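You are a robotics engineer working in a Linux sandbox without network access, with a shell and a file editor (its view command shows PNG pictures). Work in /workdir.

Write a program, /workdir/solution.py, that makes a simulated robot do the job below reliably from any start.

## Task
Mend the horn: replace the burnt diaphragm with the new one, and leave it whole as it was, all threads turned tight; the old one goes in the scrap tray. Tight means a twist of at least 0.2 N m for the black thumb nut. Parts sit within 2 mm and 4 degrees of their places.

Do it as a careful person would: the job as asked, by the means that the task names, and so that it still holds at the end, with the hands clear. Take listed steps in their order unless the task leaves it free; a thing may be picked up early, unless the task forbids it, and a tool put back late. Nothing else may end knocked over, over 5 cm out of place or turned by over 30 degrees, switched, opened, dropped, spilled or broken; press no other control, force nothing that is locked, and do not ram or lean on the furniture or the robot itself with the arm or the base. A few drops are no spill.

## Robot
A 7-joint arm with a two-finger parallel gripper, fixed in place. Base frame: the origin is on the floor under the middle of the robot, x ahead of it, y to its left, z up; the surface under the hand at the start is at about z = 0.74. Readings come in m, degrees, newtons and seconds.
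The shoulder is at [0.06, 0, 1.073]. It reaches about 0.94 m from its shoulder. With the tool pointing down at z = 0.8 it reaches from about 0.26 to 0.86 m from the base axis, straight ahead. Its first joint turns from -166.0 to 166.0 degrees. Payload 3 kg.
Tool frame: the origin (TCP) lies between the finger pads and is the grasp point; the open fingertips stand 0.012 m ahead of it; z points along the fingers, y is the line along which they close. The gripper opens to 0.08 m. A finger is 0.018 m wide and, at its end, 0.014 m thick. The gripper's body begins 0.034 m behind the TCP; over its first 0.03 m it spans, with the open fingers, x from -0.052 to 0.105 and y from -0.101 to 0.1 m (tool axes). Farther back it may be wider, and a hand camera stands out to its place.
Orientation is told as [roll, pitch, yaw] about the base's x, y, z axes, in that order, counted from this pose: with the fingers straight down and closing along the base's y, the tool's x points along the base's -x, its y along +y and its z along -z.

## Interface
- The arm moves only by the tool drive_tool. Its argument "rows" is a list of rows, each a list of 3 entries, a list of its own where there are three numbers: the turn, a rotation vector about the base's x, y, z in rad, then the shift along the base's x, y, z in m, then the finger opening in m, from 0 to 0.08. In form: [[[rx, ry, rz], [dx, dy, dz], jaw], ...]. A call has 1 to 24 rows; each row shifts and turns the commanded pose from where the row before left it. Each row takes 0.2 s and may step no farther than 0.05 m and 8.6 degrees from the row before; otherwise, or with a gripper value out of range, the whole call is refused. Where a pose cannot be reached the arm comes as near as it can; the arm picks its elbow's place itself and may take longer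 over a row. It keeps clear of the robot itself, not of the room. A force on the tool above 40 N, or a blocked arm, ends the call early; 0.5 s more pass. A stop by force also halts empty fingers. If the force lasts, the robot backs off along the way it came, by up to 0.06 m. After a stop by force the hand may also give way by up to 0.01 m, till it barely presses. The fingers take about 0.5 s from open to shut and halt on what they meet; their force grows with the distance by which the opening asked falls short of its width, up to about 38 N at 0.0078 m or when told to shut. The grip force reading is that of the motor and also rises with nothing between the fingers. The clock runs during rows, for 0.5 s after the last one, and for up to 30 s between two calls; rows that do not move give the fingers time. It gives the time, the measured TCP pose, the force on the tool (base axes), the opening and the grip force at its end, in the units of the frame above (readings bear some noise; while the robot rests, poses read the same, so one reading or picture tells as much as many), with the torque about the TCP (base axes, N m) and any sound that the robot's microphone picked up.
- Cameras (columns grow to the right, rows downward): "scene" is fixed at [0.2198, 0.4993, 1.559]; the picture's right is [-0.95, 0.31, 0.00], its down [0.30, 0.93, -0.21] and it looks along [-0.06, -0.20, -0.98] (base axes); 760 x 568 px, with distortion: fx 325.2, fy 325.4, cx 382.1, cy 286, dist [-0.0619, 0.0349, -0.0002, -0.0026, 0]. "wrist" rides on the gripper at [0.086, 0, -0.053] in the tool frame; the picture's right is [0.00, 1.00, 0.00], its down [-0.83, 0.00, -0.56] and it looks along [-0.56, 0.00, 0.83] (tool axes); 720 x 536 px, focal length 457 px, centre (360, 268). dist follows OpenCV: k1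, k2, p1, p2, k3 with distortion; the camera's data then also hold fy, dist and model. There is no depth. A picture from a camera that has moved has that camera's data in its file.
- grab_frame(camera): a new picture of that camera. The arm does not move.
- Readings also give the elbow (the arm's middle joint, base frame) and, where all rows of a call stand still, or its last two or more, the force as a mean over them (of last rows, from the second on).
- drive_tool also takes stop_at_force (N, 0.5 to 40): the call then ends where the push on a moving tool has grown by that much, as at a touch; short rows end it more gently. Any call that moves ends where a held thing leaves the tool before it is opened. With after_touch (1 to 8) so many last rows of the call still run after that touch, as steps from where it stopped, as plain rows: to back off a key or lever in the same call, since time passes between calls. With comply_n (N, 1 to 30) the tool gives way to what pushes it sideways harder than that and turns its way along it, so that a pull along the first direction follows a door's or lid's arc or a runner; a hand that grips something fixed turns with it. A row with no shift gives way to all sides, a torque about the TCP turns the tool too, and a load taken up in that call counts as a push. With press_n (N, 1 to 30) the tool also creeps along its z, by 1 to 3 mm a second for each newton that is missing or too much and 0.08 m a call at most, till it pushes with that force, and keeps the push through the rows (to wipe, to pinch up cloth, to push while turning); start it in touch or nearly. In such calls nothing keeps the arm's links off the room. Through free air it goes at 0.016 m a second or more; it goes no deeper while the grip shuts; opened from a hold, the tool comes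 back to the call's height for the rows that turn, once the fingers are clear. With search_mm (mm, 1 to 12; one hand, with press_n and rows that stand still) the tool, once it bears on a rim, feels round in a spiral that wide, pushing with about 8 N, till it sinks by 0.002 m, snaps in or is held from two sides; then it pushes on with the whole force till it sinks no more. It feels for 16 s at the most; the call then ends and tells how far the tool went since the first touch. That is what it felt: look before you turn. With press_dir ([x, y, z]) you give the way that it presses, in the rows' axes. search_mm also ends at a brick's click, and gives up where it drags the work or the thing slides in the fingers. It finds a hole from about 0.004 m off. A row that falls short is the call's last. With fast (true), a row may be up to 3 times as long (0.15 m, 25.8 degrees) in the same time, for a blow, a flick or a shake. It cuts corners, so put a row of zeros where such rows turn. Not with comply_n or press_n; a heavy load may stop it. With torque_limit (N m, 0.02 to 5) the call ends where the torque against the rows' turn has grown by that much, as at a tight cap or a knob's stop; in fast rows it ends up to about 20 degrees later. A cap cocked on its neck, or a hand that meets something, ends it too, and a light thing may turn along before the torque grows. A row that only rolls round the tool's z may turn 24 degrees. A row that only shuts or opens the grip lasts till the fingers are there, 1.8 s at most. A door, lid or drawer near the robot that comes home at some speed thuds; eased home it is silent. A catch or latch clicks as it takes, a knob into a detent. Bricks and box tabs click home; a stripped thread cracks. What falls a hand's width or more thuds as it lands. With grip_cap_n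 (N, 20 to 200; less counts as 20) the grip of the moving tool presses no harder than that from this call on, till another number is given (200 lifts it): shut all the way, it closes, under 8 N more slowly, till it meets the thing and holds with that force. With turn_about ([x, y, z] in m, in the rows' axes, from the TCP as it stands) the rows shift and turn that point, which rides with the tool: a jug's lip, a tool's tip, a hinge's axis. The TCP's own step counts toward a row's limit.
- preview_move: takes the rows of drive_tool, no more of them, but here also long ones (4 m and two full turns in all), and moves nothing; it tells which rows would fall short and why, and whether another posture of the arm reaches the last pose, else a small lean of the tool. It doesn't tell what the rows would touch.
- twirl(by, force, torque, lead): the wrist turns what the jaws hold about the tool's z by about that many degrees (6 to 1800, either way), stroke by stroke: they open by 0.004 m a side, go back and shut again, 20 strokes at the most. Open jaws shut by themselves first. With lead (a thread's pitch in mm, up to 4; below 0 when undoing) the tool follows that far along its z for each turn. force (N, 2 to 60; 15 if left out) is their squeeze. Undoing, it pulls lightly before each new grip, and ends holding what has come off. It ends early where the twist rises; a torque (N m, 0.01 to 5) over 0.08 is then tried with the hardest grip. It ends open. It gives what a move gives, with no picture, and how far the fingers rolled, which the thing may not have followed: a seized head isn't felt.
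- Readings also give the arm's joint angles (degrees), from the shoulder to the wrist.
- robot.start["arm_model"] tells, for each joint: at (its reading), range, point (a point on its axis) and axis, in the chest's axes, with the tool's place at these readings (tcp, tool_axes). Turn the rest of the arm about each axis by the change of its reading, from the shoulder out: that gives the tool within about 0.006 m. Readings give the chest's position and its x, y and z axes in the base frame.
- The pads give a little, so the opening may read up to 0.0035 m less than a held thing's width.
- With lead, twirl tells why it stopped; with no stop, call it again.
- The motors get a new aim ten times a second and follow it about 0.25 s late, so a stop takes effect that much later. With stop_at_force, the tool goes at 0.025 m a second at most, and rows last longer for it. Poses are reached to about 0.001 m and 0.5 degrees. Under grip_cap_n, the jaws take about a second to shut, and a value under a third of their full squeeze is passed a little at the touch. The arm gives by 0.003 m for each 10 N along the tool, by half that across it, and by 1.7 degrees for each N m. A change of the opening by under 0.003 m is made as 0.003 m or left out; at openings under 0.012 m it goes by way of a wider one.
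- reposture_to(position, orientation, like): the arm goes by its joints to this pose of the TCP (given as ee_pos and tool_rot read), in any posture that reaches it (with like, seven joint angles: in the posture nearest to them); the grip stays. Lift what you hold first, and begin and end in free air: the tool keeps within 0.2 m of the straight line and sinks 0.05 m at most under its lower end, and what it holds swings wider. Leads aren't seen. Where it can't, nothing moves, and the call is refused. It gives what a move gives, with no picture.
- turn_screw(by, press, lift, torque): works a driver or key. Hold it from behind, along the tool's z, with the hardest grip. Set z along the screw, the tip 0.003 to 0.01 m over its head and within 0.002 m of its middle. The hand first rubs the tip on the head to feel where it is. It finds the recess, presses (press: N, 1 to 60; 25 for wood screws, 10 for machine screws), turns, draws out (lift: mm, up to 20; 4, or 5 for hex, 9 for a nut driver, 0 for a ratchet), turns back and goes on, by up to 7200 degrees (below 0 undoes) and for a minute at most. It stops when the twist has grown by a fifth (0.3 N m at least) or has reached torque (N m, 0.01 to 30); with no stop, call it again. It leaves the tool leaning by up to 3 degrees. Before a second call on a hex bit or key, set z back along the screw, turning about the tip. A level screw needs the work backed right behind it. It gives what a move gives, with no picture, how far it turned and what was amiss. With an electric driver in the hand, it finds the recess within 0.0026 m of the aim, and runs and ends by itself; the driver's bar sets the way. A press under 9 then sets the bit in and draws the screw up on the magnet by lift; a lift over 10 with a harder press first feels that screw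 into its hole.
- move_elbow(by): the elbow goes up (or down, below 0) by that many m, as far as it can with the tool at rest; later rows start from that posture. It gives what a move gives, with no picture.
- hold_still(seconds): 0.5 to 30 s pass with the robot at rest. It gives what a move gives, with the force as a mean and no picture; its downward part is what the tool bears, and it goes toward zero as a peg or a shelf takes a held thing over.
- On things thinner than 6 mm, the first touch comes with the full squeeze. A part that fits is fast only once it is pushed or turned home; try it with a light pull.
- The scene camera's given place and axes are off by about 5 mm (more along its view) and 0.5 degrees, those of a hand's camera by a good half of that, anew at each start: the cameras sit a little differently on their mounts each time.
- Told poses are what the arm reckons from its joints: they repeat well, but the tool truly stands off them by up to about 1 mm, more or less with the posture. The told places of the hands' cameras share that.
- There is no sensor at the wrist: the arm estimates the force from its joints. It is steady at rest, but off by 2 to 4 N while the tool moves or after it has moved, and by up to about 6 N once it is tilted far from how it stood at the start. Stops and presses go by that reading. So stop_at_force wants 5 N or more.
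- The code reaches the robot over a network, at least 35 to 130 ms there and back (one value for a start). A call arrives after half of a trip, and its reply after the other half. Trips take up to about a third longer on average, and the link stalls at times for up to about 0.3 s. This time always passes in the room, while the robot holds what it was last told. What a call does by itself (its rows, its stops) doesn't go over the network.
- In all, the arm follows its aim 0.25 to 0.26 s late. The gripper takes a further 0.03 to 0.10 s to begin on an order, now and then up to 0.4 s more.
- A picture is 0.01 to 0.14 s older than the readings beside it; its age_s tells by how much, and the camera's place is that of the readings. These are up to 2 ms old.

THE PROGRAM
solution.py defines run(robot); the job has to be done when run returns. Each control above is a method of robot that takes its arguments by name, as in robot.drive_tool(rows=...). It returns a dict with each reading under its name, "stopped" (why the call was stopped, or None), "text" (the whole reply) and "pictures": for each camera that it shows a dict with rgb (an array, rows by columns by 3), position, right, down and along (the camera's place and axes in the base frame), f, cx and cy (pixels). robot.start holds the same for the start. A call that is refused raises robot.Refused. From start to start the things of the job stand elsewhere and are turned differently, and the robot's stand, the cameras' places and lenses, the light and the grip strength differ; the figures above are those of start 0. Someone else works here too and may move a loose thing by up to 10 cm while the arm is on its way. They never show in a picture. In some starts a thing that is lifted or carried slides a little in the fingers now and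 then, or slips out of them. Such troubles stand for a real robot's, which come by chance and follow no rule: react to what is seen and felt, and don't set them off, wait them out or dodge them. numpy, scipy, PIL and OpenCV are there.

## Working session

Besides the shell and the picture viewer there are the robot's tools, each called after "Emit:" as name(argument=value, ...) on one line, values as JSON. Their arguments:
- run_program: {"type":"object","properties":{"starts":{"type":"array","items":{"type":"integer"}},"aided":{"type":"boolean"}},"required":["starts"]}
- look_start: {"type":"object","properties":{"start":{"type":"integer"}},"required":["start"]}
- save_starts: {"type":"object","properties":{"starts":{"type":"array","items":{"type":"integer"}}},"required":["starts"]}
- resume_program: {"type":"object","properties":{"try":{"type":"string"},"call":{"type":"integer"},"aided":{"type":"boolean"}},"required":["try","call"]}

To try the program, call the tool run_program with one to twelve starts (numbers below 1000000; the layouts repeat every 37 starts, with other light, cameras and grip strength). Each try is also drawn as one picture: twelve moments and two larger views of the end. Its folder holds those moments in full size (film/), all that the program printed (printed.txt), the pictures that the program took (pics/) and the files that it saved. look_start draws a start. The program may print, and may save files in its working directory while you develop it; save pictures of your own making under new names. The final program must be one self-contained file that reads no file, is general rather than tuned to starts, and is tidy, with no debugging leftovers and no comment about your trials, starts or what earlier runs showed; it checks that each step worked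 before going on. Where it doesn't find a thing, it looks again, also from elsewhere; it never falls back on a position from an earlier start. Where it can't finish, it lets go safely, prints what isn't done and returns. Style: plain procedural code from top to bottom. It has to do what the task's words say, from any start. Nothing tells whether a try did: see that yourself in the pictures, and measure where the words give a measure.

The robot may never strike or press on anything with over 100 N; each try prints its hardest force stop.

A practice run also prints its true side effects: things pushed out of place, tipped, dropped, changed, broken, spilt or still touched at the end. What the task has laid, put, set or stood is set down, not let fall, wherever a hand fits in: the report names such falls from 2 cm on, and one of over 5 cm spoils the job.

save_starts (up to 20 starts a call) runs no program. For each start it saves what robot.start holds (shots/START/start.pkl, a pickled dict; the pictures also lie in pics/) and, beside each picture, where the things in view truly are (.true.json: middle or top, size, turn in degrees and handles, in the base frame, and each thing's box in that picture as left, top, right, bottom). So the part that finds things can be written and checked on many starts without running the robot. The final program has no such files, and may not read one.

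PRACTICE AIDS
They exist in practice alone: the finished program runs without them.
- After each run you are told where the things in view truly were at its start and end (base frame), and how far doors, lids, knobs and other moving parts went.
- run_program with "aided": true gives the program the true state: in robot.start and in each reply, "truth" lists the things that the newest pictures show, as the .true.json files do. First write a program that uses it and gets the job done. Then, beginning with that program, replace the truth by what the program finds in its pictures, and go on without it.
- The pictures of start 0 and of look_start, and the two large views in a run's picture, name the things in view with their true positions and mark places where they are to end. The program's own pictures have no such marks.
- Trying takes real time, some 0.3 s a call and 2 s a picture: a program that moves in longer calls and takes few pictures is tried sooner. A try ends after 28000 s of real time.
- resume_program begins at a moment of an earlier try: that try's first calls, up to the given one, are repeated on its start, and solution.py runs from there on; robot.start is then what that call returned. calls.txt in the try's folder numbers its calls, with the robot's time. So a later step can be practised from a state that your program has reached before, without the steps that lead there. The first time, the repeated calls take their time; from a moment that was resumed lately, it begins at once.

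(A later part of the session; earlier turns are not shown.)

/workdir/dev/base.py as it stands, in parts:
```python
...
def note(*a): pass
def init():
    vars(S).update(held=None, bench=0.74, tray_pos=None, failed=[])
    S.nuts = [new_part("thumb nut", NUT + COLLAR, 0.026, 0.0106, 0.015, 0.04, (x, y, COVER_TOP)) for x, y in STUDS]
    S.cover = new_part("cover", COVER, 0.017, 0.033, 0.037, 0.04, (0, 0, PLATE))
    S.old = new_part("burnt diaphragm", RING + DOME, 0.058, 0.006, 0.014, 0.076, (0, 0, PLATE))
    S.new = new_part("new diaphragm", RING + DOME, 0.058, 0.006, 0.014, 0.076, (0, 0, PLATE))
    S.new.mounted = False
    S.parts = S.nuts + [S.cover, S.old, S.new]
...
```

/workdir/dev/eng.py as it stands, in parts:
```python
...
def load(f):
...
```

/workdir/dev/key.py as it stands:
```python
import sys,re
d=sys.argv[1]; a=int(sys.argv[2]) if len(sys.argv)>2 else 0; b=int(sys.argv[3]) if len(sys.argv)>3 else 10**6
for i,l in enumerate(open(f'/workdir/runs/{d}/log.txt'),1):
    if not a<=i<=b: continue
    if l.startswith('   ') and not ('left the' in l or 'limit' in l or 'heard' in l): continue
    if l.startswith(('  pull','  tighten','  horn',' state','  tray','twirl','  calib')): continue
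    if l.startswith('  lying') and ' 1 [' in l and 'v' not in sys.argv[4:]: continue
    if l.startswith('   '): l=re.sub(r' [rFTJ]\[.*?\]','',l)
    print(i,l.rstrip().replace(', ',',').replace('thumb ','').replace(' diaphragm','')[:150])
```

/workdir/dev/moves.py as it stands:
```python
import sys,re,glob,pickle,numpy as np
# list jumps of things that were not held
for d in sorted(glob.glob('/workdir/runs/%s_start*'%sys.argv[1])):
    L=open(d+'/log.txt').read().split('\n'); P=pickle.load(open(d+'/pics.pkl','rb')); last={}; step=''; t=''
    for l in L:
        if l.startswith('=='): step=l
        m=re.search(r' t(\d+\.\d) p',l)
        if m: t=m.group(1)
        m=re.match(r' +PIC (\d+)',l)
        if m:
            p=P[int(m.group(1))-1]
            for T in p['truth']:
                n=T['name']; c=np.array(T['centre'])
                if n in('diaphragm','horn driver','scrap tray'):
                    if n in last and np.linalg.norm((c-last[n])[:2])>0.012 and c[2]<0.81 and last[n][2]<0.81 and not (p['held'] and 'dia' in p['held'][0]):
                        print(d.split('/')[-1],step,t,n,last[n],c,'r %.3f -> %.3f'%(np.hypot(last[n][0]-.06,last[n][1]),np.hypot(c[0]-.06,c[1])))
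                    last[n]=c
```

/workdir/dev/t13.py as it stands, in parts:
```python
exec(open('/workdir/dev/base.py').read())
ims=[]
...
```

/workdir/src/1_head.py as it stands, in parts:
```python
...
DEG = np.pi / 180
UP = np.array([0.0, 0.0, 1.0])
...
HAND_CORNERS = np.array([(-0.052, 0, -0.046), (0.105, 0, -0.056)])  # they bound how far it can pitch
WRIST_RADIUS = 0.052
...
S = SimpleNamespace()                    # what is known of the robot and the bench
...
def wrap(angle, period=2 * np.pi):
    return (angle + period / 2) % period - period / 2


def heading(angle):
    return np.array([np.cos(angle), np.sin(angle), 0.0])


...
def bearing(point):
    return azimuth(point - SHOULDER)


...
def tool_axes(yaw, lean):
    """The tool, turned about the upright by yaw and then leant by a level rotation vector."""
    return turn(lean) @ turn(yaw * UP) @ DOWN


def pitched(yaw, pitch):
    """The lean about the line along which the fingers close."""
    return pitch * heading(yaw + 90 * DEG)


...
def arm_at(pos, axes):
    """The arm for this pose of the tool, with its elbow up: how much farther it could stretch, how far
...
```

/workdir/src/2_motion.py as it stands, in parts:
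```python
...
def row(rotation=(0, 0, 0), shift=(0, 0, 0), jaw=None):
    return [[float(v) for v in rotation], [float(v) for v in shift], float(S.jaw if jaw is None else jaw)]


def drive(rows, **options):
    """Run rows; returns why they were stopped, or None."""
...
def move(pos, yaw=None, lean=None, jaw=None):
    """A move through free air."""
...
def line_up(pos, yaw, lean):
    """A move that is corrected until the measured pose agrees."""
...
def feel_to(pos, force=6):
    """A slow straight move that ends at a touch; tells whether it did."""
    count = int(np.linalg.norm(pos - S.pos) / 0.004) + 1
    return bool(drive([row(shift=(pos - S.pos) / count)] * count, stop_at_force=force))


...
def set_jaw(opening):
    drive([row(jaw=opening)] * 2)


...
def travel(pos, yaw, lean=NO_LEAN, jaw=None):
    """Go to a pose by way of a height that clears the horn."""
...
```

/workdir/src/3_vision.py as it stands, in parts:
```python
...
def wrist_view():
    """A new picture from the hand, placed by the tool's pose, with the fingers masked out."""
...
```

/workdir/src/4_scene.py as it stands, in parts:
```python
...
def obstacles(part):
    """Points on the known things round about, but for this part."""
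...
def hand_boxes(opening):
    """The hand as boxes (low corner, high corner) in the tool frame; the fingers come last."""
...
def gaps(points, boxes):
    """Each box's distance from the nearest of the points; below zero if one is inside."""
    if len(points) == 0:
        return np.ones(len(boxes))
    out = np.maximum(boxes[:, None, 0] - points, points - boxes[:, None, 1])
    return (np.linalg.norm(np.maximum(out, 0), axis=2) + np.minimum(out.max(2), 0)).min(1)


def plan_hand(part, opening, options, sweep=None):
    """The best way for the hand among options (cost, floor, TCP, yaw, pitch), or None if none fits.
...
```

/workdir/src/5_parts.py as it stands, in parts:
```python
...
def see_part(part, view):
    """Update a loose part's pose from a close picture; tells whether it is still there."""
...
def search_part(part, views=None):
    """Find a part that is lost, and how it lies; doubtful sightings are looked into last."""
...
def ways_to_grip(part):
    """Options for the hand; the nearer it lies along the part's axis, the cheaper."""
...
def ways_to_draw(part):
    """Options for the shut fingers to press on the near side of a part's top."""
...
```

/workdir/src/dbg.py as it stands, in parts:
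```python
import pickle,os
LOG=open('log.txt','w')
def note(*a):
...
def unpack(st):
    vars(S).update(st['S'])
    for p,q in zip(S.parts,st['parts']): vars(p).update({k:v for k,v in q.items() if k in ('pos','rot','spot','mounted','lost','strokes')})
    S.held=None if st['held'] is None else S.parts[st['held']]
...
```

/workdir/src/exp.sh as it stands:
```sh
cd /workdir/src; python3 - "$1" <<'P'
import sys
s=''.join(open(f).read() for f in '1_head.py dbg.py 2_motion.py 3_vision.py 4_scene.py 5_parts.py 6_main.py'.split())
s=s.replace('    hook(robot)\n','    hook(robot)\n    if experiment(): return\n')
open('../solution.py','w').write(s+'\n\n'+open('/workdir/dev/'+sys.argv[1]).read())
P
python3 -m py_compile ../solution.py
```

```bash
cd /workdir; for s in 119 120 133; do echo "--- $s"; python3 dev/key.py 025_start$s | grep -vE "^[0-9]+ (survey|calibrated)" | head -40 | cut -c1-150; done; grep -n " draw " -A16 runs/025_start133/log.txt | head -60 | cut -c1-250
```

```text
--- 119
59   lying new 3 [0.7329,0.4799,0.7396] 0.8221 [0.7336,0.48,0.7396] [0.0267,0.0247,0.9993]
61 push (np.float64(0.9121670481662164),0.09,array([0.56681456,0.82384541,0.        ]),-0.5585053606381855) [0.7336,0.48,0.7396] 0.8271
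68 == pushed 0
92   lying new 3 [0.7846,0.5538,0.7396] 0.8298 [0.7841,0.5534,0.7393] [0.026,0.0245,0.9994]
93  TROUBLE the hand cannot get at the new
116   lying new 3 [0.784,0.5539,0.7396] 0.8699 [0.7844,0.5537,0.7392] [0.0196,0.02,0.9996]
117  TROUBLE the hand cannot get at the new
140   lying new 3 [0.784,0.5541,0.7396] 0.8827 [0.7841,0.5535,0.7393] [0.0183,0.0257,0.9995]
141  TROUBLE the hand cannot get at the new
164   lying new 3 [0.7846,0.5545,0.7396] 0.8539 [0.7843,0.5534,0.7391] [0.0213,0.0232,0.9995]
165  TROUBLE the hand cannot get at the new
188   lying new 3 [0.7852,0.5536,0.7396] 0.8528 [0.7843,0.5536,0.7391] [0.0185,0.0238,0.9995]
189  TROUBLE the hand cannot get at the new
212   lying new 3 [0.7847,0.5545,0.7396] 0.8906 [0.7844,0.5536,0.7393] [0.0183,0.025,0.9995]
213  TROUBLE the hand cannot get at the new
236   lying new 3 [0.7847,0.5543,0.7396] 0.8144 [0.7842,0.5534,0.7394] [0.0192,0.0264,0.9995]
237  TROUBLE the hand cannot get at the new
260   lying new 3 [0.784,0.5536,0.7396] 0.8683 [0.7842,0.5536,0.7393] [0.0168,0.0245,0.9996]
261  TROUBLE the hand cannot get at the new
284   lying new 3 [0.784,0.5538,0.7396] 0.8686 [0.7842,0.5537,0.7394] [0.0178,0.0225,0.9996]
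285  TROUBLE the hand cannot get at the new
--- 120
58   lying new 3 [0.6809,0.5627,0.7401] 0.9456 [0.6852,0.5666,0.7399] [0.0179,0.0072,0.9998]
60 push (np.float64(0.919277557708662),0.08,array([0.46661841,0.88445874,0.        ]),-0.6283185307179586) [0.6852,0.5666,0.7401] 0.8437
67 == pushed 0
90   lying new 3 [0.695,0.5785,0.7401] 0.9508 [0.6951,0.5778,0.7397] [0.0094,0.0153,0.9998]
91  pick new [0.6951,0.5778,0.7401] [0.0,0.0,1.0] 20 -24 0.7869
97   see new 0.8397 214 [0.6954,0.5779,0.7399] True
108  set down new [0.1352,0.5656,0.7401] -20 -24 0 -4.466
116   held new 0.6747 146 [0.6628,0.001,17.3875] [-22.3963,0.2148,-52.7368] -0.004075
119   touch True [0.2198,-0.1743,0.0369]
124   see new 0.8417 214 [0.1357,0.5652,0.7402] True
125  pick new [0.1357,0.5652,0.7402] [0.0,0.0,1.0] 10 0 0
132   see new 0.907 212 [0.1356,0.5654,0.7398] True
144 == done 0
147  set down new [0.1352,0.5656,0.7401] 0 0 0 -4.472
152   held new 0.8222 163 [0.1678,0.0261,13.62] [0.3229,-0.1776,-57.2946] 0.0005228
156   touch True [0.3992,-0.2336,-0.2188]
161   see new 0.9156 212 [0.1353,0.5655,0.7397] True
--- 133
58   lying new 3 [0.7351,0.5103,0.7407] 0.9292 [0.7379,0.5164,0.7405] [0.009,0.0167,0.9998]
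60 push (np.float64(0.9182624729763128),0.07,array([0.54026123,0.84149736,0.        ]),-0.6283185307179586) [0.7379,0.5164,0.7407] 0.8522
67 == pushed 0
91   lying new 3 [0.7764,0.5722,0.7407] 0.9145 [0.7754,0.5716,0.7406] [0.0046,0.0198,0.9998]
92  draw new [0.7754,0.5716,0.7407] [-0.0108,-0.0539,-0.0] 180 46 2.163
98   see new 0.948 159 [0.7744,0.5719,0.7406] True
106   touch [-0.2306,0.1728,0.5724]
132   lying new 3 [0.7763,0.5717,0.7407] 0.9098 [0.7753,0.5715,0.7408] [0.0037,0.0162,0.9999]
133  draw new [0.7753,0.5715,0.7407] [-0.0108,-0.0539,-0.0] 180 46 2.16
139   see new 0.9534 159 [0.7739,0.5716,0.7407] True
145   touch [0.0492,0.4042,0.4031]
171   lying new 3 [0.7759,0.5718,0.7407] 0.9013 [0.7754,0.5715,0.7405] [0.0036,0.0169,0.9999]
172  draw new [0.7754,0.5715,0.7407] [-0.0109,-0.0539,-0.0] 180 46 2.154
178   see new 0.9605 159 [0.7742,0.572,0.7407] True
182   touch [0.4107,0.9492,0.5244]
208   lying new 3 [0.7764,0.5721,0.7407] 0.9081 [0.7754,0.5717,0.7405] [0.0053,0.022,0.9997]
209  draw new [0.7754,0.5717,0.7407] [-0.0108,-0.0539,-0.0] 180 46 2.172
215   see new 0.9603 159 [0.7743,0.5719,0.7408] True
219   touch [0.464,0.4238,0.4044]
245   lying new 3 [0.7762,0.5721,0.7407] 0.8923 [0.7756,0.5719,0.7403] [0.0016,0.0129,0.9999]
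246  draw new [0.7756,0.5719,0.7407] [-0.0108,-0.0539,-0.0] 180 48 2.197
252   see new 0.9607 159 [0.7743,0.5722,0.7407] True
257   touch [0.3464,0.4813,0.3432]
283   lying new 3 [0.7761,0.5727,0.7407] 0.9114 [0.7754,0.5722,0.7401] [0.0022,0.0136,0.9999]
284  draw new [0.7754,0.5722,0.7407] [-0.0108,-0.0539,-0.0] 180 48 2.228
290   see new 0.9597 159 [0.7741,0.5722,0.7407] True
295   touch [-0.288,0.2767,0.5593]
298  TROUBLE the new does not stay where it was seen
322   lying new 3 [0.7767,0.5728,0.7407] 0.8907 [0.7755,0.5719,0.7404] [0.0046,0.018,0.9998]
323  draw new [0.7755,0.5719,0.7407] [-0.0108,-0.0539,-0.0] 180 48 2.196
329   see new 0.9595 159 [0.7742,0.5724,0.7409] True
333   touch [0.7249,-0.0678,0.4224]
359   lying new 3 [0.7759,0.572,0.7407] 0.9081 [0.7755,0.5719,0.7402] [0.0008,0.0165,0.9999]
360  draw new [0.7755,0.5719,0.7407] [-0.0108,-0.0539,-0.0] 180 48 2.192
366   see new 0.9607 159 [0.7742,0.5722,0.7408] True
374   touch [0.7132,0.1014,0.4946]
400   lying new 3 [0.776,0.5719,0.7407] 0.9173 [0.7753,0.5714,0.7403] [0.0038,0.0156,0.9999]
401  draw new [0.7753,0.5714,0.7407] [-0.0109,-0.0539,-0.0] 180 46 2.141
407   see new 0.9484 159 [0.7739,0.5718,0.7408] True
415   touch [0.6046,-0.1771,0.2794]
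92: draw new diaphragm [0.7754, 0.5716, 0.7407] [-0.0108, -0.0539, -0.0] 180 46 2.163
93-   drive 15 {} t92.8 p[0.7534, 0.5545, 0.926] r[-0.3, 45.8, -141.5] F[-0.3, -2.7, -0.7] T[0.28, -0.39, 0.06] w0.0602 g0 J[26, 62, 16, 62, -34, 12, -159]  
94-   drive 3 {} t94.0 p[0.7548, 0.5551, 0.8703] r[0.1, 46.0, -141.8] F[0.6, -2.0, 0.7] T[0.19, -0.28, 0.05] w0.0602 g0 J[28, 69, 13, 57, -35, 9, -157]  
95-   drive 16 {'stop_at_force': 9} t97.7 p[0.7547, 0.555, 0.8062] r[0.0, 46.0, -141.8] F[0.2, -2.8, 0.3] T[0.35, -0.44, 0.17] w0.0602 g0 J[30, 79, 13, 47, -35, 8, -158]  
96-    PIC 16 held None
97-      truth horn[0.546, 0.592, 0.801] y-21 t0; diap[0.774, 0.572, 0.749] y-10 t0; cove[0.546, 0.591, 0.854] y-21 t0; nut[0.562, 0.635, 0.862] y-21 t0; nut[0.5, 0.584, 0.862] y-21 t0; nut[0.575, 0.556, 0.862] y-21 t0;
98-  see new diaphragm 0.948 159 [0.7744, 0.5719, 0.7406] True
99-   drive 2 {} t99.1 p[0.7547, 0.5549, 0.8061] r[0.1, 46.0, -141.8] F[0.1, -2.9, 0.3] T[0.35, -0.44, 0.16] w0.0000 g39 J[30, 79, 13, 47, -35, 8, -158]  
100-   drive 2 {} t100.1 p[0.7531, 0.5544, 0.7787] r[0.1, 46.0, -141.2] F[0.5, -2.7, 0.4] T[0.1, -0.38, 0.01] w0.0000 g39 J[30, 85, 14, 41, -34, 9, -161]  
101-   drive 2 {} t101.0 p[0.7531, 0.5543, 0.7787] r[0.1, 46.0, -141.3] F[0.4, -2.7, 0.5] T[0.1, -0.39, 0.01] w0.0000 g38 J[30, 85, 14, 41, -34, 9, -161]  
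102-   drive 2 {} t101.9 p[0.7528, 0.5556, 0.7789] r[0.1, 46.0, -141.2] F[1.1, -2.8, 1.4] T[0.18, -0.38, 0.16] w0.0000 g38 J[30, 85, 14, 41, -34, 9, -161]  
103-   drive 2 {} t102.9 p[0.7531, 0.5542, 0.7788] r[0.1, 46.0, -141.3] F[-0.9, -1.5, 0.4] T[0.09, -0.41, -0.04] w0.0000 g39 J[30, 85, 14, 41, -34, 9, -161]  
104-   drive 2 {} t103.8 p[0.753, 0.5555, 0.7788] r[0.1, 46.0, -141.2] F[-1.1, -2.4, 0.7] T[0.0, -0.33, 0.2] w0.0000 g38 J[30, 85, 14, 41, -34, 9, -161]  
105-   drive 5 {'stop_at_force': 5} t105.5 p[0.7528, 0.555, 0.7673] r[0.0, 46.0, -141.3] F[-0.7, -1.0, 1.8] T[0.16, -0.32, -0.12] w0.0000 g38 J[30, 88, 15, 37, -33, 10, -163] stopped in row 5: the force on the tool changed by as much as was asked; th
106-  touch [-0.2306, 0.1728, 0.5724]
107-   drive 11 {'stop_at_force': 15} t108.2 p[0.7417, 0.5011, 0.7672] r[0.1, 46.0, -141.2] F[1.3, -1.7, 1.2] T[0.12, -0.1, -0.07] w0.0000 g38 J[28, 74, 6, 63, -39, -3, -151]  
108-   drive 2 {} t109.2 p[0.7419, 0.501, 0.7973] r[0.1, 46.0, -141.3] F[-0.9, -3.0, -0.2] T[0.23, -0.49, -0.13] w0.0000 g39 J[27, 69, 6, 67, -40, -2, -150]  
--
133: draw new diaphragm [0.7753, 0.5715, 0.7407] [-0.0108, -0.0539, -0.0] 180 46 2.16
134-   drive 15 {} t138.0 p[0.7536, 0.5543, 0.9245] r[0.2, 45.9, -141.4] F[0.5, -3.8, -0.3] T[0.34, -0.35, 0.18] w0.0602 g0 J[26, 62, 16, 61, -36, 12, -157]  
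135-   drive 3 {} t139.1 p[0.7536, 0.554, 0.8703] r[-0.3, 45.9, -141.5] F[0.0, -1.5, 0.0] T[0.19, -0.18, 0.05] w0.0602 g0 J[27, 69, 15, 57, -37, 9, -157]  
136-   drive 16 {'stop_at_force': 9} t142.8 p[0.7535, 0.5542, 0.8069] r[-0.3, 45.9, -141.5] F[1.2, -1.8, 2.0] T[0.13, -0.18, 0.02] w0.0602 g0 J[29, 79, 15, 48, -36, 8, -158]  
137-    PIC 21 held None
138-      truth horn[0.546, 0.592, 0.801] y-21 t0; diap[0.774, 0.572, 0.749] y-10 t0; cove[0.546, 0.591, 0.854] y-21 t0; nut[0.562, 0.635, 0.862] y-21 t0; nut[0.5, 0.584, 0.862] y-21 t0; nut[0.575, 0.556, 0.862] y-21 t0;
139-  see new diaphragm 0.9534 159 [0.7739, 0.5716, 0.7407] True
140-   drive 2 {} t144.1 p[0.7535, 0.5542, 0.807] r[-0.3, 45.9, -141.4] F[1.1, -1.9, 1.9] T[0.14, -0.17, 0.01] w0.0000 g39 J[29, 79, 15, 48, -36, 8, -158]  
141-   drive 2 {} t145.0 p[0.7533, 0.5542, 0.7788] r[0.1, 46.2, -141.7] F[-0.5, -3.5, 1.1] T[0.12, -0.42, 0.15] w0.0000 g38 J[30, 85, 14, 41, -36, 9, -159]  
142-   drive 2 {} t145.9 p[0.753, 0.5552, 0.7787] r[0.1, 46.2, -141.1] F[0.7, -2.8, 1.2] T[0.2, -0.32, 0.19] w0.0000 g38 J[30, 85, 15, 41, -36, 9, -160]  
143-   drive 2 {} t146.9 p[0.7526, 0.5542, 0.7787] r[-0.3, 45.8, -141.5] F[-0.7, -3.1, 0.4] T[0.26, -0.32, 0.06] w0.0000 g38 J[29, 85, 15, 42, -36, 9, -160]  
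144-   drive 4 {'stop_at_force': 5} t148.4 p[0.7526, 0.5549, 0.7672] r[-0.3, 45.8, -141.4] F[-0.2, -2.9, 0.6] T[0.19, -0.43, 0.09] w0.0000 g39 J[30, 88, 17, 37, -35, 10, -162] stopped in row 4: the force on the tool changed by as much as was asked; t
145-  touch [0.0492, 0.4042, 0.4031]
146-   drive 11 {'stop_at_force': 15} t151.2 p[0.7414, 0.5009, 0.7671] r[-0.4, 45.8, -141.5] F[-0.5, -1.2, -0.4] T[0.3, -0.44, -0.07] w0.0000 g38 J[27, 74, 7, 63, -40, -3, -150]  
147-   drive 2 {} t152.1 p[0.7414, 0.5014, 0.7974] r[-0.3, 45.8, -141.4] F[-1.3, -2.1, 0.1] T[0.12, -0.38, -0.28] w0.0000 g39 J[26, 69, 8, 67, -41, -2, -150]  
148-   drive 5 {} t153.7 p[0.7413, 0.5007, 0.9254] r[-0.3, 45.8, -141.5] F[1.0, -1.5, 0.1] T[0.1, -0.34, 0.1] w0.0000 g38 J[20, 53, 17, 78, -42, 5, -152]  
149-   drive 12 {} t156.6 p[0.7014, 0.4724, 0.9729] r[-21.6, 4.6, 140.6] F[0.4, -0.5, 0.0] T[0.26, -0.23, 0.0] w0.0000 g38 J[25, 41, 13, 81, -11, 37, -99]  
--
172: draw new diaphragm [0.7754, 0.5715, 0.7407] [-0.0109, -0.0539, -0.0] 180 46 2.154
173-   drive 15 {} t181.2 p[0.7545, 0.555, 0.9266] r[0.0, 46.0, -141.4] F[-0.5, -3.0, 1.0] T[0.25, -0.28, 0.0] w0.0602 g0 J[26, 62, 17, 61, -37, 13, -157]  
174-   drive 3 {} t182.3 p[0.7541, 0.554, 0.8699] r[-0.1, 45.9, -141.5] F[1.3, -2.8, 1.8] T[0.2, -0.15, 0.2] w0.0602 g0 J[27, 69, 15, 57, -38, 10, -156]  
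175-   drive 16 {'stop_at_force': 9} t186.1 p[0.7538, 0.5542, 0.8076] r[-0.1, 45.9, -141.5] F[0.9, -1.9, 1.4] T[0.04, -0.24, 0.33] w0.0602 g0 J[29, 79, 15, 48, -37, 8, -157]  
176-    PIC 26 held None
177-      truth horn[0.546, 0.592, 0.801] y-21 t0; diap[0.774, 0.572, 0.749] y-10 t0; cove[0.546, 0.591, 0.854] y-21 t0; nut[0.562, 0.635, 0.862] y-21 t0; nut[0.5, 0.584, 0.862] y-21 t0; nut[0.575, 0.556, 0.862] y-21 t0;
178-  see new diaphragm 0.9605 159 [0.7742, 0.572, 0.7407] True
179-   drive 2 {} t187.5 p[0.754, 0.554, 0.8077] r[-0.1, 45.9, -141.5] F[0.9, -1.9, 1.4] T[0.06, -0.24, 0.33] w0.0000 g38 J[28, 79, 15, 48, -37, 8, -157]  
180-   drive 2 {} t188.4 p[0.753, 0.5547, 0.7794] r[-0.1, 45.9, -141.6] F[0.2, -2.6, 0.9] T[0.22, -0.25, 0.12] w0.0000 g38 J[29, 85, 15, 41, -37, 9, -159]  
181-   drive 5 {'stop_at_force': 5} t190.2 p[0.7532, 0.5559, 0.7673] r[0.0, 46.0, -141.5] F[1.2, -0.3, 0.6] T[0.15, -0.36, 0.09] w0.0000 g38 J[30, 89, 17, 36, -35, 11, -162] stopped in row 5: the force on the tool changed by as much as was asked; the
182-  touch [0.4107, 0.9492, 0.5244]
183-   drive 11 {'stop_at_force': 15} t193.0 p[0.7421, 0.5016, 0.7675] r[-0.1, 46.0, -141.2] F[0.9, -1.6, 0.7] T[0.08, -0.12, -0.04] w0.0000 g38 J[27, 74, 7, 62, -41, -3, -149]  
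184-   drive 2 {} t193.9 p[0.7414, 0.5017, 0.7974] r[-0.1, 46.0, -141.2] F[0.8, -2.6, 1.1] T[0.1, -0.28, 0.24] w0.0000 g39 J[26, 69, 7, 67, -42, -2, -149]  
185-   drive 5 {} t195.4 p[0.7419, 0.5021, 0.9252] r[-0.1, 46.0, -141.2] F[-0.1, -2.6, -1.1] T[0.24, -0.45, 0.19] w0.0000 g39 J[20, 54, 17, 77, -43, 5, -152]  
186-   drive 12 {} t198.4 p[0.7024, 0.4719, 0.9724] r[-22.0, 4.5, 140.7] F[0.2, -1.3, -0.7] T[0.16, -0.25, 0.01] w0.0000 g38 J[24, 41, 14, 81, -12, 36, -98]  
187-   drive 16 {} t202.1 p[0.6468, 0.4332, 1.0376] r[0.0, 10.1, 36.3] F[0.0, -0.5, -0.9] T[0.2, -0.21, -0.21] w0.0000 g38 J[37, 46, -1, 51, 1, 92, 0]  
188-    PIC 27 held None
--
209: draw new diaphragm [0.7754, 0.5717, 0.7407] [-0.0108, -0.0539, -0.0] 180 46 2.172
210-   drive 15 {} t222.3 p[0.7537, 0.5546, 0.9243] r[-0.2, 46.1, -141.5] F[0.1, -3.0, 1.0] T[0.16, -0.42, 0.28] w0.0602 g0 J[26, 62, 17, 61, -37, 12, -157]  
211-   drive 3 {} t223.5 p[0.7542, 0.5542, 0.8707] r[-0.3, 46.1, -141.6] F[-0.3, -2.4, 1.1] T[0.12, -0.26, 0.02] w0.0602 g0 J[27, 69, 15, 57, -38, 9, -156]  
212-   drive 16 {'stop_at_force': 9} t227.2 p[0.7541, 0.5543, 0.8075] r[-0.3, 46.1, -141.6] F[-0.2, -0.1, 1.2] T[-0.06, -0.35, 0.09] w0.0602 g0 J[28, 79, 15, 48, -38, 8, -157]  
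213-    PIC 31 held None
214-      truth horn[0.546, 0.592, 0.801] y-21 t0; diap[0.774, 0.572, 0.749] y-10 t0; cove[0.546, 0.591, 0.854] y-21 t0; nut[0.562, 0.635, 0.862] y-21 t0; nut[0.5, 0.584, 0.862] y-21 t0; nut[0.575, 0.556, 0.862] y-21 t0;
```

View /workdir/runs/025_start133/film.png

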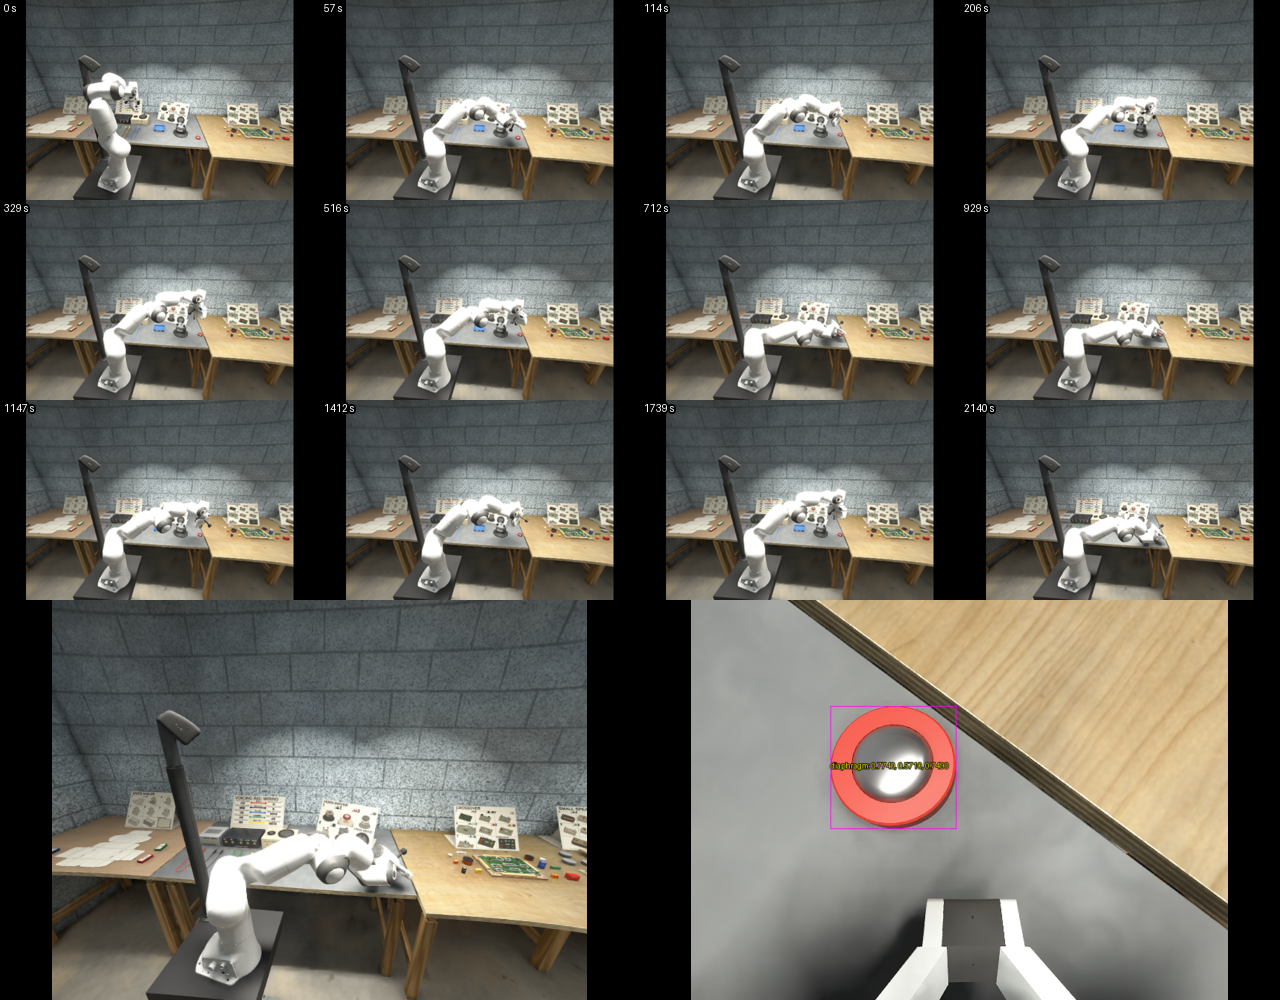

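```bash
cd /workdir; grep "state call" runs/025_start133/log.txt runs/025_start119/log.txt; cat > dev/x6.py <<'E'
def experiment():
    unpack(pickle.load(open('/workdir/runs/025_start133/state_37.pkl','rb'))); S.jaw=0.0
    part=S.new; search_part(part)
    for press in (0.0015,0.003,0.005):
        start=part.pos; shift=-0.03*heading(bearing(start)+40*DEG)
        way=plan_hand(part,0.0,ways_to_draw(part),shift)
        note(" draw", part.name, part.pos, shift, (way.yaw - bearing(part.pos)) / DEG, way.pitch / DEG, way.cost)
        lean = pitched(way.yaw, way.pitch)
        travel(way.pos + 0.04 * UP, way.yaw, lean, 0.06)
        see_part(part, wrist_view())
        pos = way.pos + part.pos - start
        set_jaw(0.0)
        line_up(pos + 0.012 * UP, way.yaw, lean)
        feel_to(pos - 0.004 * UP, 5)
        note("  touch", (S.pos - pos) * 1e3)
        drive([row(shift=-press*UP),row(),row(),row()])
        wrist_view()
        drive([row(shift=shift / 20)] * 5+[row()]*3)
        wrist_view()
        drive([row(shift=shift / 20)] * 5+[row()]*3)
        wrist_view()
        move(S.pos+0.03*UP,jaw=0.06)
        see_part(part, wrist_view())
    return True
E
ls runs/025_start133/state*
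```

```text
runs/025_start133/log.txt: state call 36
runs/025_start119/log.txt: state call 36
runs/025_start133/state_36.pkl
```

```bash
cd /workdir; sed -i 's/state_37/state_36/' dev/x6.py; sh src/exp.sh x6.py; sed -n 34,38p runs/025_start133/calls.txt | cut -c1-120
```

```text
34 64.0 s drive_tool
35 67.8 s drive_tool
36 68.9 s drive_tool
37 70.3 s drive_tool
38 72.6 s drive_tool
```

Emit:
resume_program(try="025_start133", call=36, aided=true)

```text
start 133: the program ran to its end; ended at 145 s after 55 calls; force stops 0; side effects: none; picture: runs/026_start133/film.png
truly, at the start (base frame, m): horn driver middle [0.546, 0.592, 0.801], turned -21.0 degrees; diaphragm middle [0.737, 0.517, 0.749], turned -8.0 degrees; driver cover middle [0.546, 0.591, 0.854], turned -21.0 degrees; black thumb nut middle [0.562, 0.635, 0.862], turned -21.0 degrees; black thumb nut middle [0.5, 0.584, 0.862], turned -21.0 degrees; black thumb nut middle [0.575, 0.556, 0.862], turned -21.0 degrees; scrap tray top [0.28, 0.65, 0.744], turned 0.0 degrees; blue lead middle [0.0, 0.514, 0.743]; blue plug middle [0.024, 0.638, 0.747], turned 0.0 degrees; blue plug middle [-0.024, 0.639, 0.747], turned 0.0 degrees; test speaker middle [0.0, 0.785, 0.786], turned 0.0 degrees; scrap tray middle [0.28, 0.65, 0.752], turned 0.0 degrees
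truly, at the end (base frame, m): horn driver middle [0.546, 0.592, 0.801], turned -21.0 degrees; diaphragm middle [0.768, 0.545, 0.749], turned -11.0 degrees
```

```bash
cd /workdir; grep -A200 " draw " runs/026_start133/log.txt | sed -E 's/truth .*(diap[^;]*);.*/\1/; s/ T\[.*\] w/ w/' | grep -v PIC | cut -c1-170
```

```text
 draw new diaphragm [0.7752, 0.5717, 0.7407] [-0.0059, -0.0294, -0.0] 180 46 2.176
   drive 15 {} t90.6 p[0.7537, 0.5548, 0.9258] r[-0.1, 46.0, -141.3] F[0.7, -2.9, 0.5] w0.0602 g0 J[27, 62, 15, 62, -33, 12, -159]  
   drive 3 {} t91.7 p[0.7541, 0.5541, 0.8703] r[-0.1, 45.9, -141.3] F[0.3, -2.0, 0.9] w0.0602 g0 J[28, 69, 14, 57, -34, 9, -158]  
   drive 16 {'stop_at_force': 9} t95.5 p[0.7538, 0.5542, 0.8062] r[-0.1, 45.9, -141.3] F[0.2, -1.8, 0.4] w0.0602 g0 J[29, 79, 13, 48, -34, 8, -159]  
      diap[0.774, 0.572, 0.749] y-10 t0
  see new diaphragm 0.96 159 [0.7741, 0.5719, 0.7408] True
   drive 2 {} t96.9 p[0.7539, 0.5542, 0.8066] r[-0.2, 46.0, -141.3] F[1.2, -0.5, 1.1] w0.0000 g39 J[29, 79, 13, 48, -34, 8, -159]  
   drive 2 {} t98.0 p[0.7525, 0.5548, 0.7787] r[0.2, 46.1, -141.5] F[0.9, -1.2, 2.1] w0.0000 g39 J[31, 84, 13, 42, -33, 8, -160]  
   drive 4 {'stop_at_force': 5} t99.8 p[0.7535, 0.5548, 0.7674] r[0.1, 46.4, -141.6] F[-0.5, -2.7, 3.2] w0.0000 g38 J[31, 88, 14, 36, -32, 9, -162] stopped in row 4: the 
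  touch [0.7755, -0.0322, 0.4482]
   drive 4 {} t101.1 p[0.7536, 0.5551, 0.7674] r[0.1, 46.5, -141.6] F[-0.7, -3.1, 4.7] w0.0000 g38 J[31, 88, 14, 36, -32, 9, -162]  
      diap[0.774, 0.572, 0.749] y-10 t0
   drive 8 {} t103.3 p[0.7514, 0.5484, 0.7671] r[0.0, 46.5, -141.6] F[-0.4, -0.3, 4.0] w0.0000 g39 J[30, 85, 12, 43, -34, 6, -159]  
      diap[0.774, 0.571, 0.753] y-10 t8
   drive 8 {} t105.5 p[0.7497, 0.54, 0.765] r[0.1, 46.3, -141.6] F[1.3, -0.8, 1.4] w0.0000 g38 J[30, 82, 10, 47, -35, 4, -157]  
      diap[0.774, 0.565, 0.749] y-11 t0
   drive 2 {} t106.5 p[0.7499, 0.5407, 0.7956] r[0.4, 46.1, -141.4] F[0.4, -1.5, 0.1] w0.0602 g0 J[29, 76, 10, 53, -36, 4, -155]  
      diap[0.774, 0.565, 0.749] y-11 t0
  see new diaphragm 0.9654 159 [0.7737, 0.5649, 0.7408] True
 draw new diaphragm [0.7737, 0.5649, 0.7408] [-0.0061, -0.0294, -0.0] 180 46 1.37
   drive 2 {} t108.7 p[0.7544, 0.5488, 0.8068] r[-0.3, 45.9, -141.9] F[0.1, 0.0, -0.2] w0.0602 g0 J[29, 78, 13, 50, -35, 7, -158]  
      diap[0.774, 0.565, 0.749] y-11 t0
  see new diaphragm 0.9305 159 [0.7737, 0.5649, 0.7409] True
   drive 2 {} t110.1 p[0.7543, 0.5489, 0.8068] r[-0.3, 45.9, -141.9] F[-0.1, 0.0, -0.2] w0.0000 g38 J[29, 78, 13, 50, -35, 7, -158]  
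   drive 2 {} t111.0 p[0.7548, 0.5496, 0.7787] r[0.0, 46.0, -141.5] F[-0.7, -0.5, 0.3] w0.0000 g39 J[30, 84, 14, 43, -34, 8, -160]  
   drive 4 {'stop_at_force': 5} t112.6 p[0.7551, 0.5503, 0.7672] r[0.1, 46.0, -141.5] F[0.4, -1.5, 0.9] w0.0000 g39 J[30, 87, 15, 39, -34, 9, -162] stopped in row 4: the 
  touch [0.5268, 0.4867, 0.224]
   drive 4 {} t113.9 p[0.7553, 0.5506, 0.7671] r[0.0, 46.2, -141.6] F[-0.3, -2.4, 5.7] w0.0000 g38 J[30, 87, 15, 38, -34, 9, -162]  
      diap[0.774, 0.565, 0.749] y-11 t0
   drive 8 {} t116.1 p[0.7539, 0.5437, 0.7671] r[-0.1, 46.3, -141.7] F[0.0, -1.2, 4.1] w0.0000 g38 J[29, 84, 13, 43, -35, 6, -159]  
      diap[0.774, 0.565, 0.749] y-11 t0
   drive 8 {} t118.3 p[0.7512, 0.5362, 0.7651] r[-0.1, 46.1, -141.6] F[-0.6, -2.4, 4.1] w0.0000 g38 J[29, 82, 12, 48, -36, 4, -157]  
      diap[0.77, 0.558, 0.763] y-15 t34
   drive 2 {} t119.3 p[0.7523, 0.5349, 0.7942] r[-0.2, 46.1, -141.8] F[0.9, -3.0, -0.4] w0.0602 g0 J[28, 76, 11, 54, -37, 4, -155]  
      diap[0.77, 0.558, 0.749] y-11 t0
  see new diaphragm 0.9639 159 [0.7699, 0.558, 0.7407] True
 draw new diaphragm [0.7699, 0.558, 0.7407] [-0.0062, -0.0294, -0.0] 20 -38 0.3564
   drive 5 {} t121.9 p[0.7515, 0.535, 0.9258] r[-0.2, 46.1, -141.8] F[0.0, -1.8, 1.1] w0.0602 g0 J[24, 59, 16, 67, -38, 9, -155]  
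   drive 11 {} t124.6 p[0.7512, 0.5383, 0.9262] r[-41.5, 6.1, 143.5] F[1.3, -1.1, 1.1] w0.0602 g0 J[26, 58, 16, 66, -11, 14, -106]  
   drive 13 {} t127.8 p[0.7491, 0.5422, 0.9253] r[0.0, -37.9, 58.3] F[0.3, -1.3, 0.9] w0.0602 g0 J[33, 59, 6, 60, 19, 26, -37]  
   drive 3 {} t128.9 p[0.7508, 0.542, 0.8711] r[-0.1, -37.9, 58.4] F[-1.3, -2.3, 1.6] w0.0602 g0 J[33, 65, 7, 57, 19, 23, -39]  
   drive 17 {'stop_at_force': 9} t132.8 p[0.7505, 0.542, 0.8068] r[-0.1, -37.9, 58.4] F[-0.8, -2.7, 1.2] w0.0602 g0 J[33, 74, 8, 50, 18, 21, -40]  
      diap[0.77, 0.558, 0.749] y-11 t0
  see new diaphragm 0.6459 209 [0.7707, 0.5583, 0.7407] True
   drive 2 {} t134.3 p[0.7509, 0.5418, 0.807] r[-0.1, -37.9, 58.2] F[-1.1, -1.4, 1.0] w0.0000 g40 J[33, 74, 8, 50, 18, 21, -40]  
   drive 2 {} t135.2 p[0.7502, 0.5425, 0.7784] r[-0.1, -37.9, 58.3] F[0.8, -0.9, 1.0] w0.0000 g38 J[33, 79, 9, 44, 18, 21, -40]  
   drive 2 {} t136.1 p[0.7512, 0.5427, 0.7787] r[-0.1, -37.9, 58.3] F[-0.1, -0.7, 2.2] w0.0000 g38 J[33, 80, 8, 44, 18, 22, -40]  
   drive 4 {'stop_at_force': 5} t137.7 p[0.7515, 0.5434, 0.7674] r[-0.1, -37.9, 58.2] F[0.4, -0.5, 2.3] w0.0000 g38 J[34, 83, 8, 40, 17, 22, -40] stopped in row 4: the fo
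  touch [0.5765, 0.7656, 0.4432]
   drive 4 {} t139.1 p[0.7521, 0.5442, 0.7677] r[-0.2, -38.2, 58.3] F[-2.6, -4.1, 12.2] w0.0000 g39 J[34, 84, 8, 38, 17, 23, -39]  
      diap[0.772, 0.559, 0.749] y-11 t0
   drive 8 {} t141.3 p[0.7502, 0.5369, 0.7675] r[-0.2, -38.3, 58.3] F[0.9, -0.1, 7.3] w0.0000 g39 J[32, 80, 10, 45, 18, 20, -42]  
      diap[0.77, 0.552, 0.749] y-11 t0
   drive 8 {} t143.5 p[0.7484, 0.5295, 0.7674] r[-0.1, -38.2, 58.3] F[-0.5, 0.6, 7.1] w0.0000 g38 J[31, 78, 11, 50, 18, 18, -43]  
      diap[0.768, 0.545, 0.749] y-11 t0
   drive 2 {} t144.5 p[0.748, 0.528, 0.792] r[0.0, -38.2, 58.2] F[0.7, -2.9, 0.6] w0.0602 g0 J[31, 73, 11, 55, 18, 17, -43]  
      diap[0.768, 0.545, 0.749] y-11 t0
  see new diaphragm 0.587 202 [0.7685, 0.545, 0.7406] True
```

```bash
cd /workdir; cat dev/t10.py; cat > dev/t14.py <<'E'
exec(open('/workdir/dev/base.py').read())
exec(open('/workdir/src/dbg.py').read().replace("open('log.txt','w')","open('/dev/null','w')"))
init(); unpack(pickle.load(open('/workdir/runs/025_start119/state_36.pkl','rb')))
part=S.new; part.pos=np.array([0.7842,0.5536,0.7396]); part.lost=False
start=part.pos
for side in np.array([0, 40, -40, 80, -80]) * DEG:
    shift = -0.055 * heading(bearing(start) + side)
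    part.pos = start + shift
    grip = plan_hand(part, part.opening, ways_to_grip(part))
    part.pos=start
    w=[plan_hand(part, 0.0, ways_to_draw(part), shift*k) for k in (1,0.5,0.01)]
    print(side/DEG, grip and (round(grip.cost,2),round((grip.yaw-bearing(start))/DEG),round(grip.pitch/DEG)), [x and (round(x.cost,2),round((x.yaw-bearing(start))/DEG),round(x.pitch/DEG)) for x in w])
O=[]
for cost,floor,pos,yaw,pitch in ways_to_draw(part):
    axes=tool_axes(yaw,pitched(yaw,pitch)); arm=arm_at(pos,axes); pr=bearing(pos)-yaw
    if arm.spare>0.0 and (pos + HAND_CORNERS @ axes.T)[:, 2].min() > floor[2] + 0.004:
        pts=obstacles(part); tw=np.linalg.norm(pts[:,None]-arm.points,axis=2).min()-WRIST_RADIUS
        O.append((round(cost,2),round((yaw-bearing(start))/DEG),round(pitch/DEG),round(arm.spare,4),round(arm.bend/DEG),round((pr+wrap(arm.roll-pr))/DEG),round(tw,3),round(gaps((pts-pos)@axes,hand_boxes(0)).min(),3)))
for o in sorted(O)[:60]: print(*o)
E
python3 dev/t14.py
```

```text
exec(open('base.py').read())
rng=np.random.default_rng(0); res=[]
for s in range(37):
    init(); T={}
    for f in glob.glob(f'../shots/{s}/pics/*.true.json'):
        for t in json.load(open(f))['things']: T.setdefault(t['name'],t)
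    S.horn_pos=at_height(T['horn driver']['centre'],0.74); S.horn_rot=turn((T['horn driver']['yaw']+90)*DEG*UP)
    for p in S.parts: p.mounted=False
    S.tall=np.zeros((0,3)); p0=at_height(T['diaphragm']['centre'],0.74); out=[]
    for k in range(9):
        S.new.pos=p0+(k>0)*rng.uniform(0.05,0.1)*heading(k*45*DEG+rng.uniform(0,0.7))
        if apart(S.new.pos,S.horn_pos)<0.12: continue
        t=time.time(); w=plan_hand(S.new,0.076,ways_to_grip(S.new)); kind='g'
        if w is None: w=plan_hand(S.new,0,ways_to_draw(S.new)); kind='d' if w else 'X'
        res.append((k>0,kind))
        if kind!='g' or k==0: out.append('%s%.3f'%(kind,apart(S.new.pos,SHOULDER))+('(%d,%d,%.1f)'%(round((w.yaw-bearing(w.floor))/DEG),round(w.pitch/DEG),w.cost) if w else '')+(' %.1fs'%(time.time()-t) if time.time()-t>3 else ''))
    print(s,*out)
import collections; print(collections.Counter(res))
0.0 (np.float64(0.82), 30, -24) [None, None, None]
40.0 (np.float64(0.85), -2, -26) [None, None, None]
-40.0 None [None, None, None]
80.0 None [None, None, None]
-80.0 None [None, None, None]
-0.0 180 40 0.0008 19 -180 -0.009 -0.004
0.03 170 42 0.0014 17 -153 0.004 -0.004
0.03 180 42 0.0025 14 -180 -0.008 -0.003
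0.03 190 42 0.0014 17 -207 -0.002 0.009
0.07 160 44 0.0003 19 -132 0.007 -0.012
0.07 170 44 0.0027 14 -150 0.01 -0.008
0.07 180 44 0.0039 11 -180 -0.006 -0.004
0.07 190 44 0.0027 14 -210 -0.004 0.007
0.07 200 44 0.0003 19 -228 0.022 0.007
0.1 160 46 0.0018 17 -130 0.012 -0.014
0.1 170 46 0.0039 12 -149 0.013 -0.008
0.1 180 46 0.0049 7 -180 -0.004 -0.004
0.1 190 46 0.0039 12 -211 -0.006 0.004
0.1 200 46 0.0018 17 -230 0.022 0.006
0.14 160 48 0.0031 15 -127 0.018 -0.015
0.14 170 48 0.0053 13 -154 0.006 -0.008
0.14 180 48 0.0055 4 -180 -0.003 -0.004
0.14 190 48 0.0053 13 -206 -0.004 0.002
0.14 200 48 0.0031 15 -233 0.022 0.004
0.17 160 50 0.004 13 -123 0.025 -0.015
0.17 170 50 0.0059 12 -155 0.006 -0.01
0.17 180 50 0.0057 2 -180 -0.002 -0.006
0.17 190 50 0.0059 12 -205 -0.003 0.001
0.17 200 50 0.004 13 -237 0.022 0.003
0.21 160 52 0.0047 12 -120 0.028 -0.015
0.21 170 52 0.0061 11 -155 0.008 -0.009
0.21 180 52 0.0056 -1 -180 0.0 -0.005
0.21 190 52 0.0061 11 -205 -0.0 -0.001
0.21 200 52 0.0047 12 -240 0.024 0.003
0.24 150 54 0.001 12 -99 0.027 -0.046
0.24 160 54 0.0052 10 -115 0.03 -0.015
0.24 170 54 0.006 10 -153 0.007 -0.013
0.24 180 54 0.0051 -3 -180 0.002 -0.006
0.24 190 54 0.006 10 -207 -0.0 -0.001
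0.24 200 54 0.0052 10 -245 0.026 0.002
0.26 -10 -38 0.0005 23 22 -0.005 -0.003
0.26 0 -38 0.0016 20 0 -0.006 -0.001
0.26 10 -38 0.0005 23 -22 0.004 0.013
0.26 170 38 0.0005 23 -158 -0.005 -0.003
0.26 180 38 0.0016 20 -180 -0.006 -0.001
0.26 190 38 0.0005 23 -202 0.004 0.013
0.28 150 56 0.0019 10 -96 0.032 -0.046
0.28 160 56 0.0054 8 -110 0.035 -0.015
0.28 180 56 0.0042 -5 -180 0.004 -0.006
0.28 200 56 0.0054 8 -250 0.03 0.002
0.3 170 40 0.0024 18 -155 0.002 -0.007
0.3 180 40 0.0037 16 -180 -0.007 -0.004
0.3 190 40 0.0024 18 -205 0.001 0.011
0.31 150 58 0.0026 8 -92 0.033 -0.047
0.31 160 58 0.0016 8 -91 0.063 -0.015
0.31 180 58 0.0029 -7 -180 0.005 -0.006
0.31 200 58 0.0016 8 -269 0.038 0.002
0.33 160 42 0.0012 20 -133 0.007 -0.011
0.33 170 42 0.004 15 -152 0.009 -0.006
0.33 180 42 0.0054 12 -180 -0.006 -0.004
0.33 190 42 0.004 15 -208 -0.001 0.009
0.33 200 42 0.0012 20 -227 0.024 0.01
0.37 160 44 0.0027 17 -129 0.014 -0.013
0.37 170 44 0.0054 12 -150 0.013 -0.008
0.37 180 44 0.0068 9 -180 -0.004 -0.004
```

```bash
cd /workdir; for r in 014 015 016 017 024; do python3 dev/moves.py $r 2>&1 | cut -c1-200; done
```

```text
Traceback (most recent call last):
  File "/workdir/dev/moves.py", line 4, in <module>
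    L=open(d+'/log.txt').read().split('\n'); P=pickle.load(open(d+'/pics.pkl','rb')); last={}; step=''; t=''
                                                           ~~~~^^^^^^^^^^^^^^^^^^^^
FileNotFoundError: [Errno 2] No such file or directory: '/workdir/runs/014_start1/pics.pkl'
017_start13 == tighten nut 2 714.3 805.3 horn driver [0.486 0.496 0.801] [0.517 0.48  0.801] r 0.654 -> 0.663
017_start15 == seat the new diaphragm 430.7 435.9 diaphragm [0.753 0.473 0.749] [0.766 0.531 0.749] r 0.839 -> 0.883
017_start28 == seat the new diaphragm 427.8 460.9 diaphragm [0.799 0.455 0.749] [0.679 0.429 0.749] r 0.868 -> 0.753
017_start28 == seat the new diaphragm 427.8 464.0 diaphragm [0.679 0.429 0.749] [0.739 0.383 0.749] r 0.753 -> 0.780
017_start32 == seat the new diaphragm 456.9 462.3 diaphragm [ 0.748 -0.151  0.749] [ 0.708 -0.225  0.749] r 0.704 -> 0.686
017_start8 == seat the new diaphragm 442.1 447.9 diaphragm [0.734 0.481 0.749] [0.759 0.576 0.749] r 0.828 -> 0.906
```

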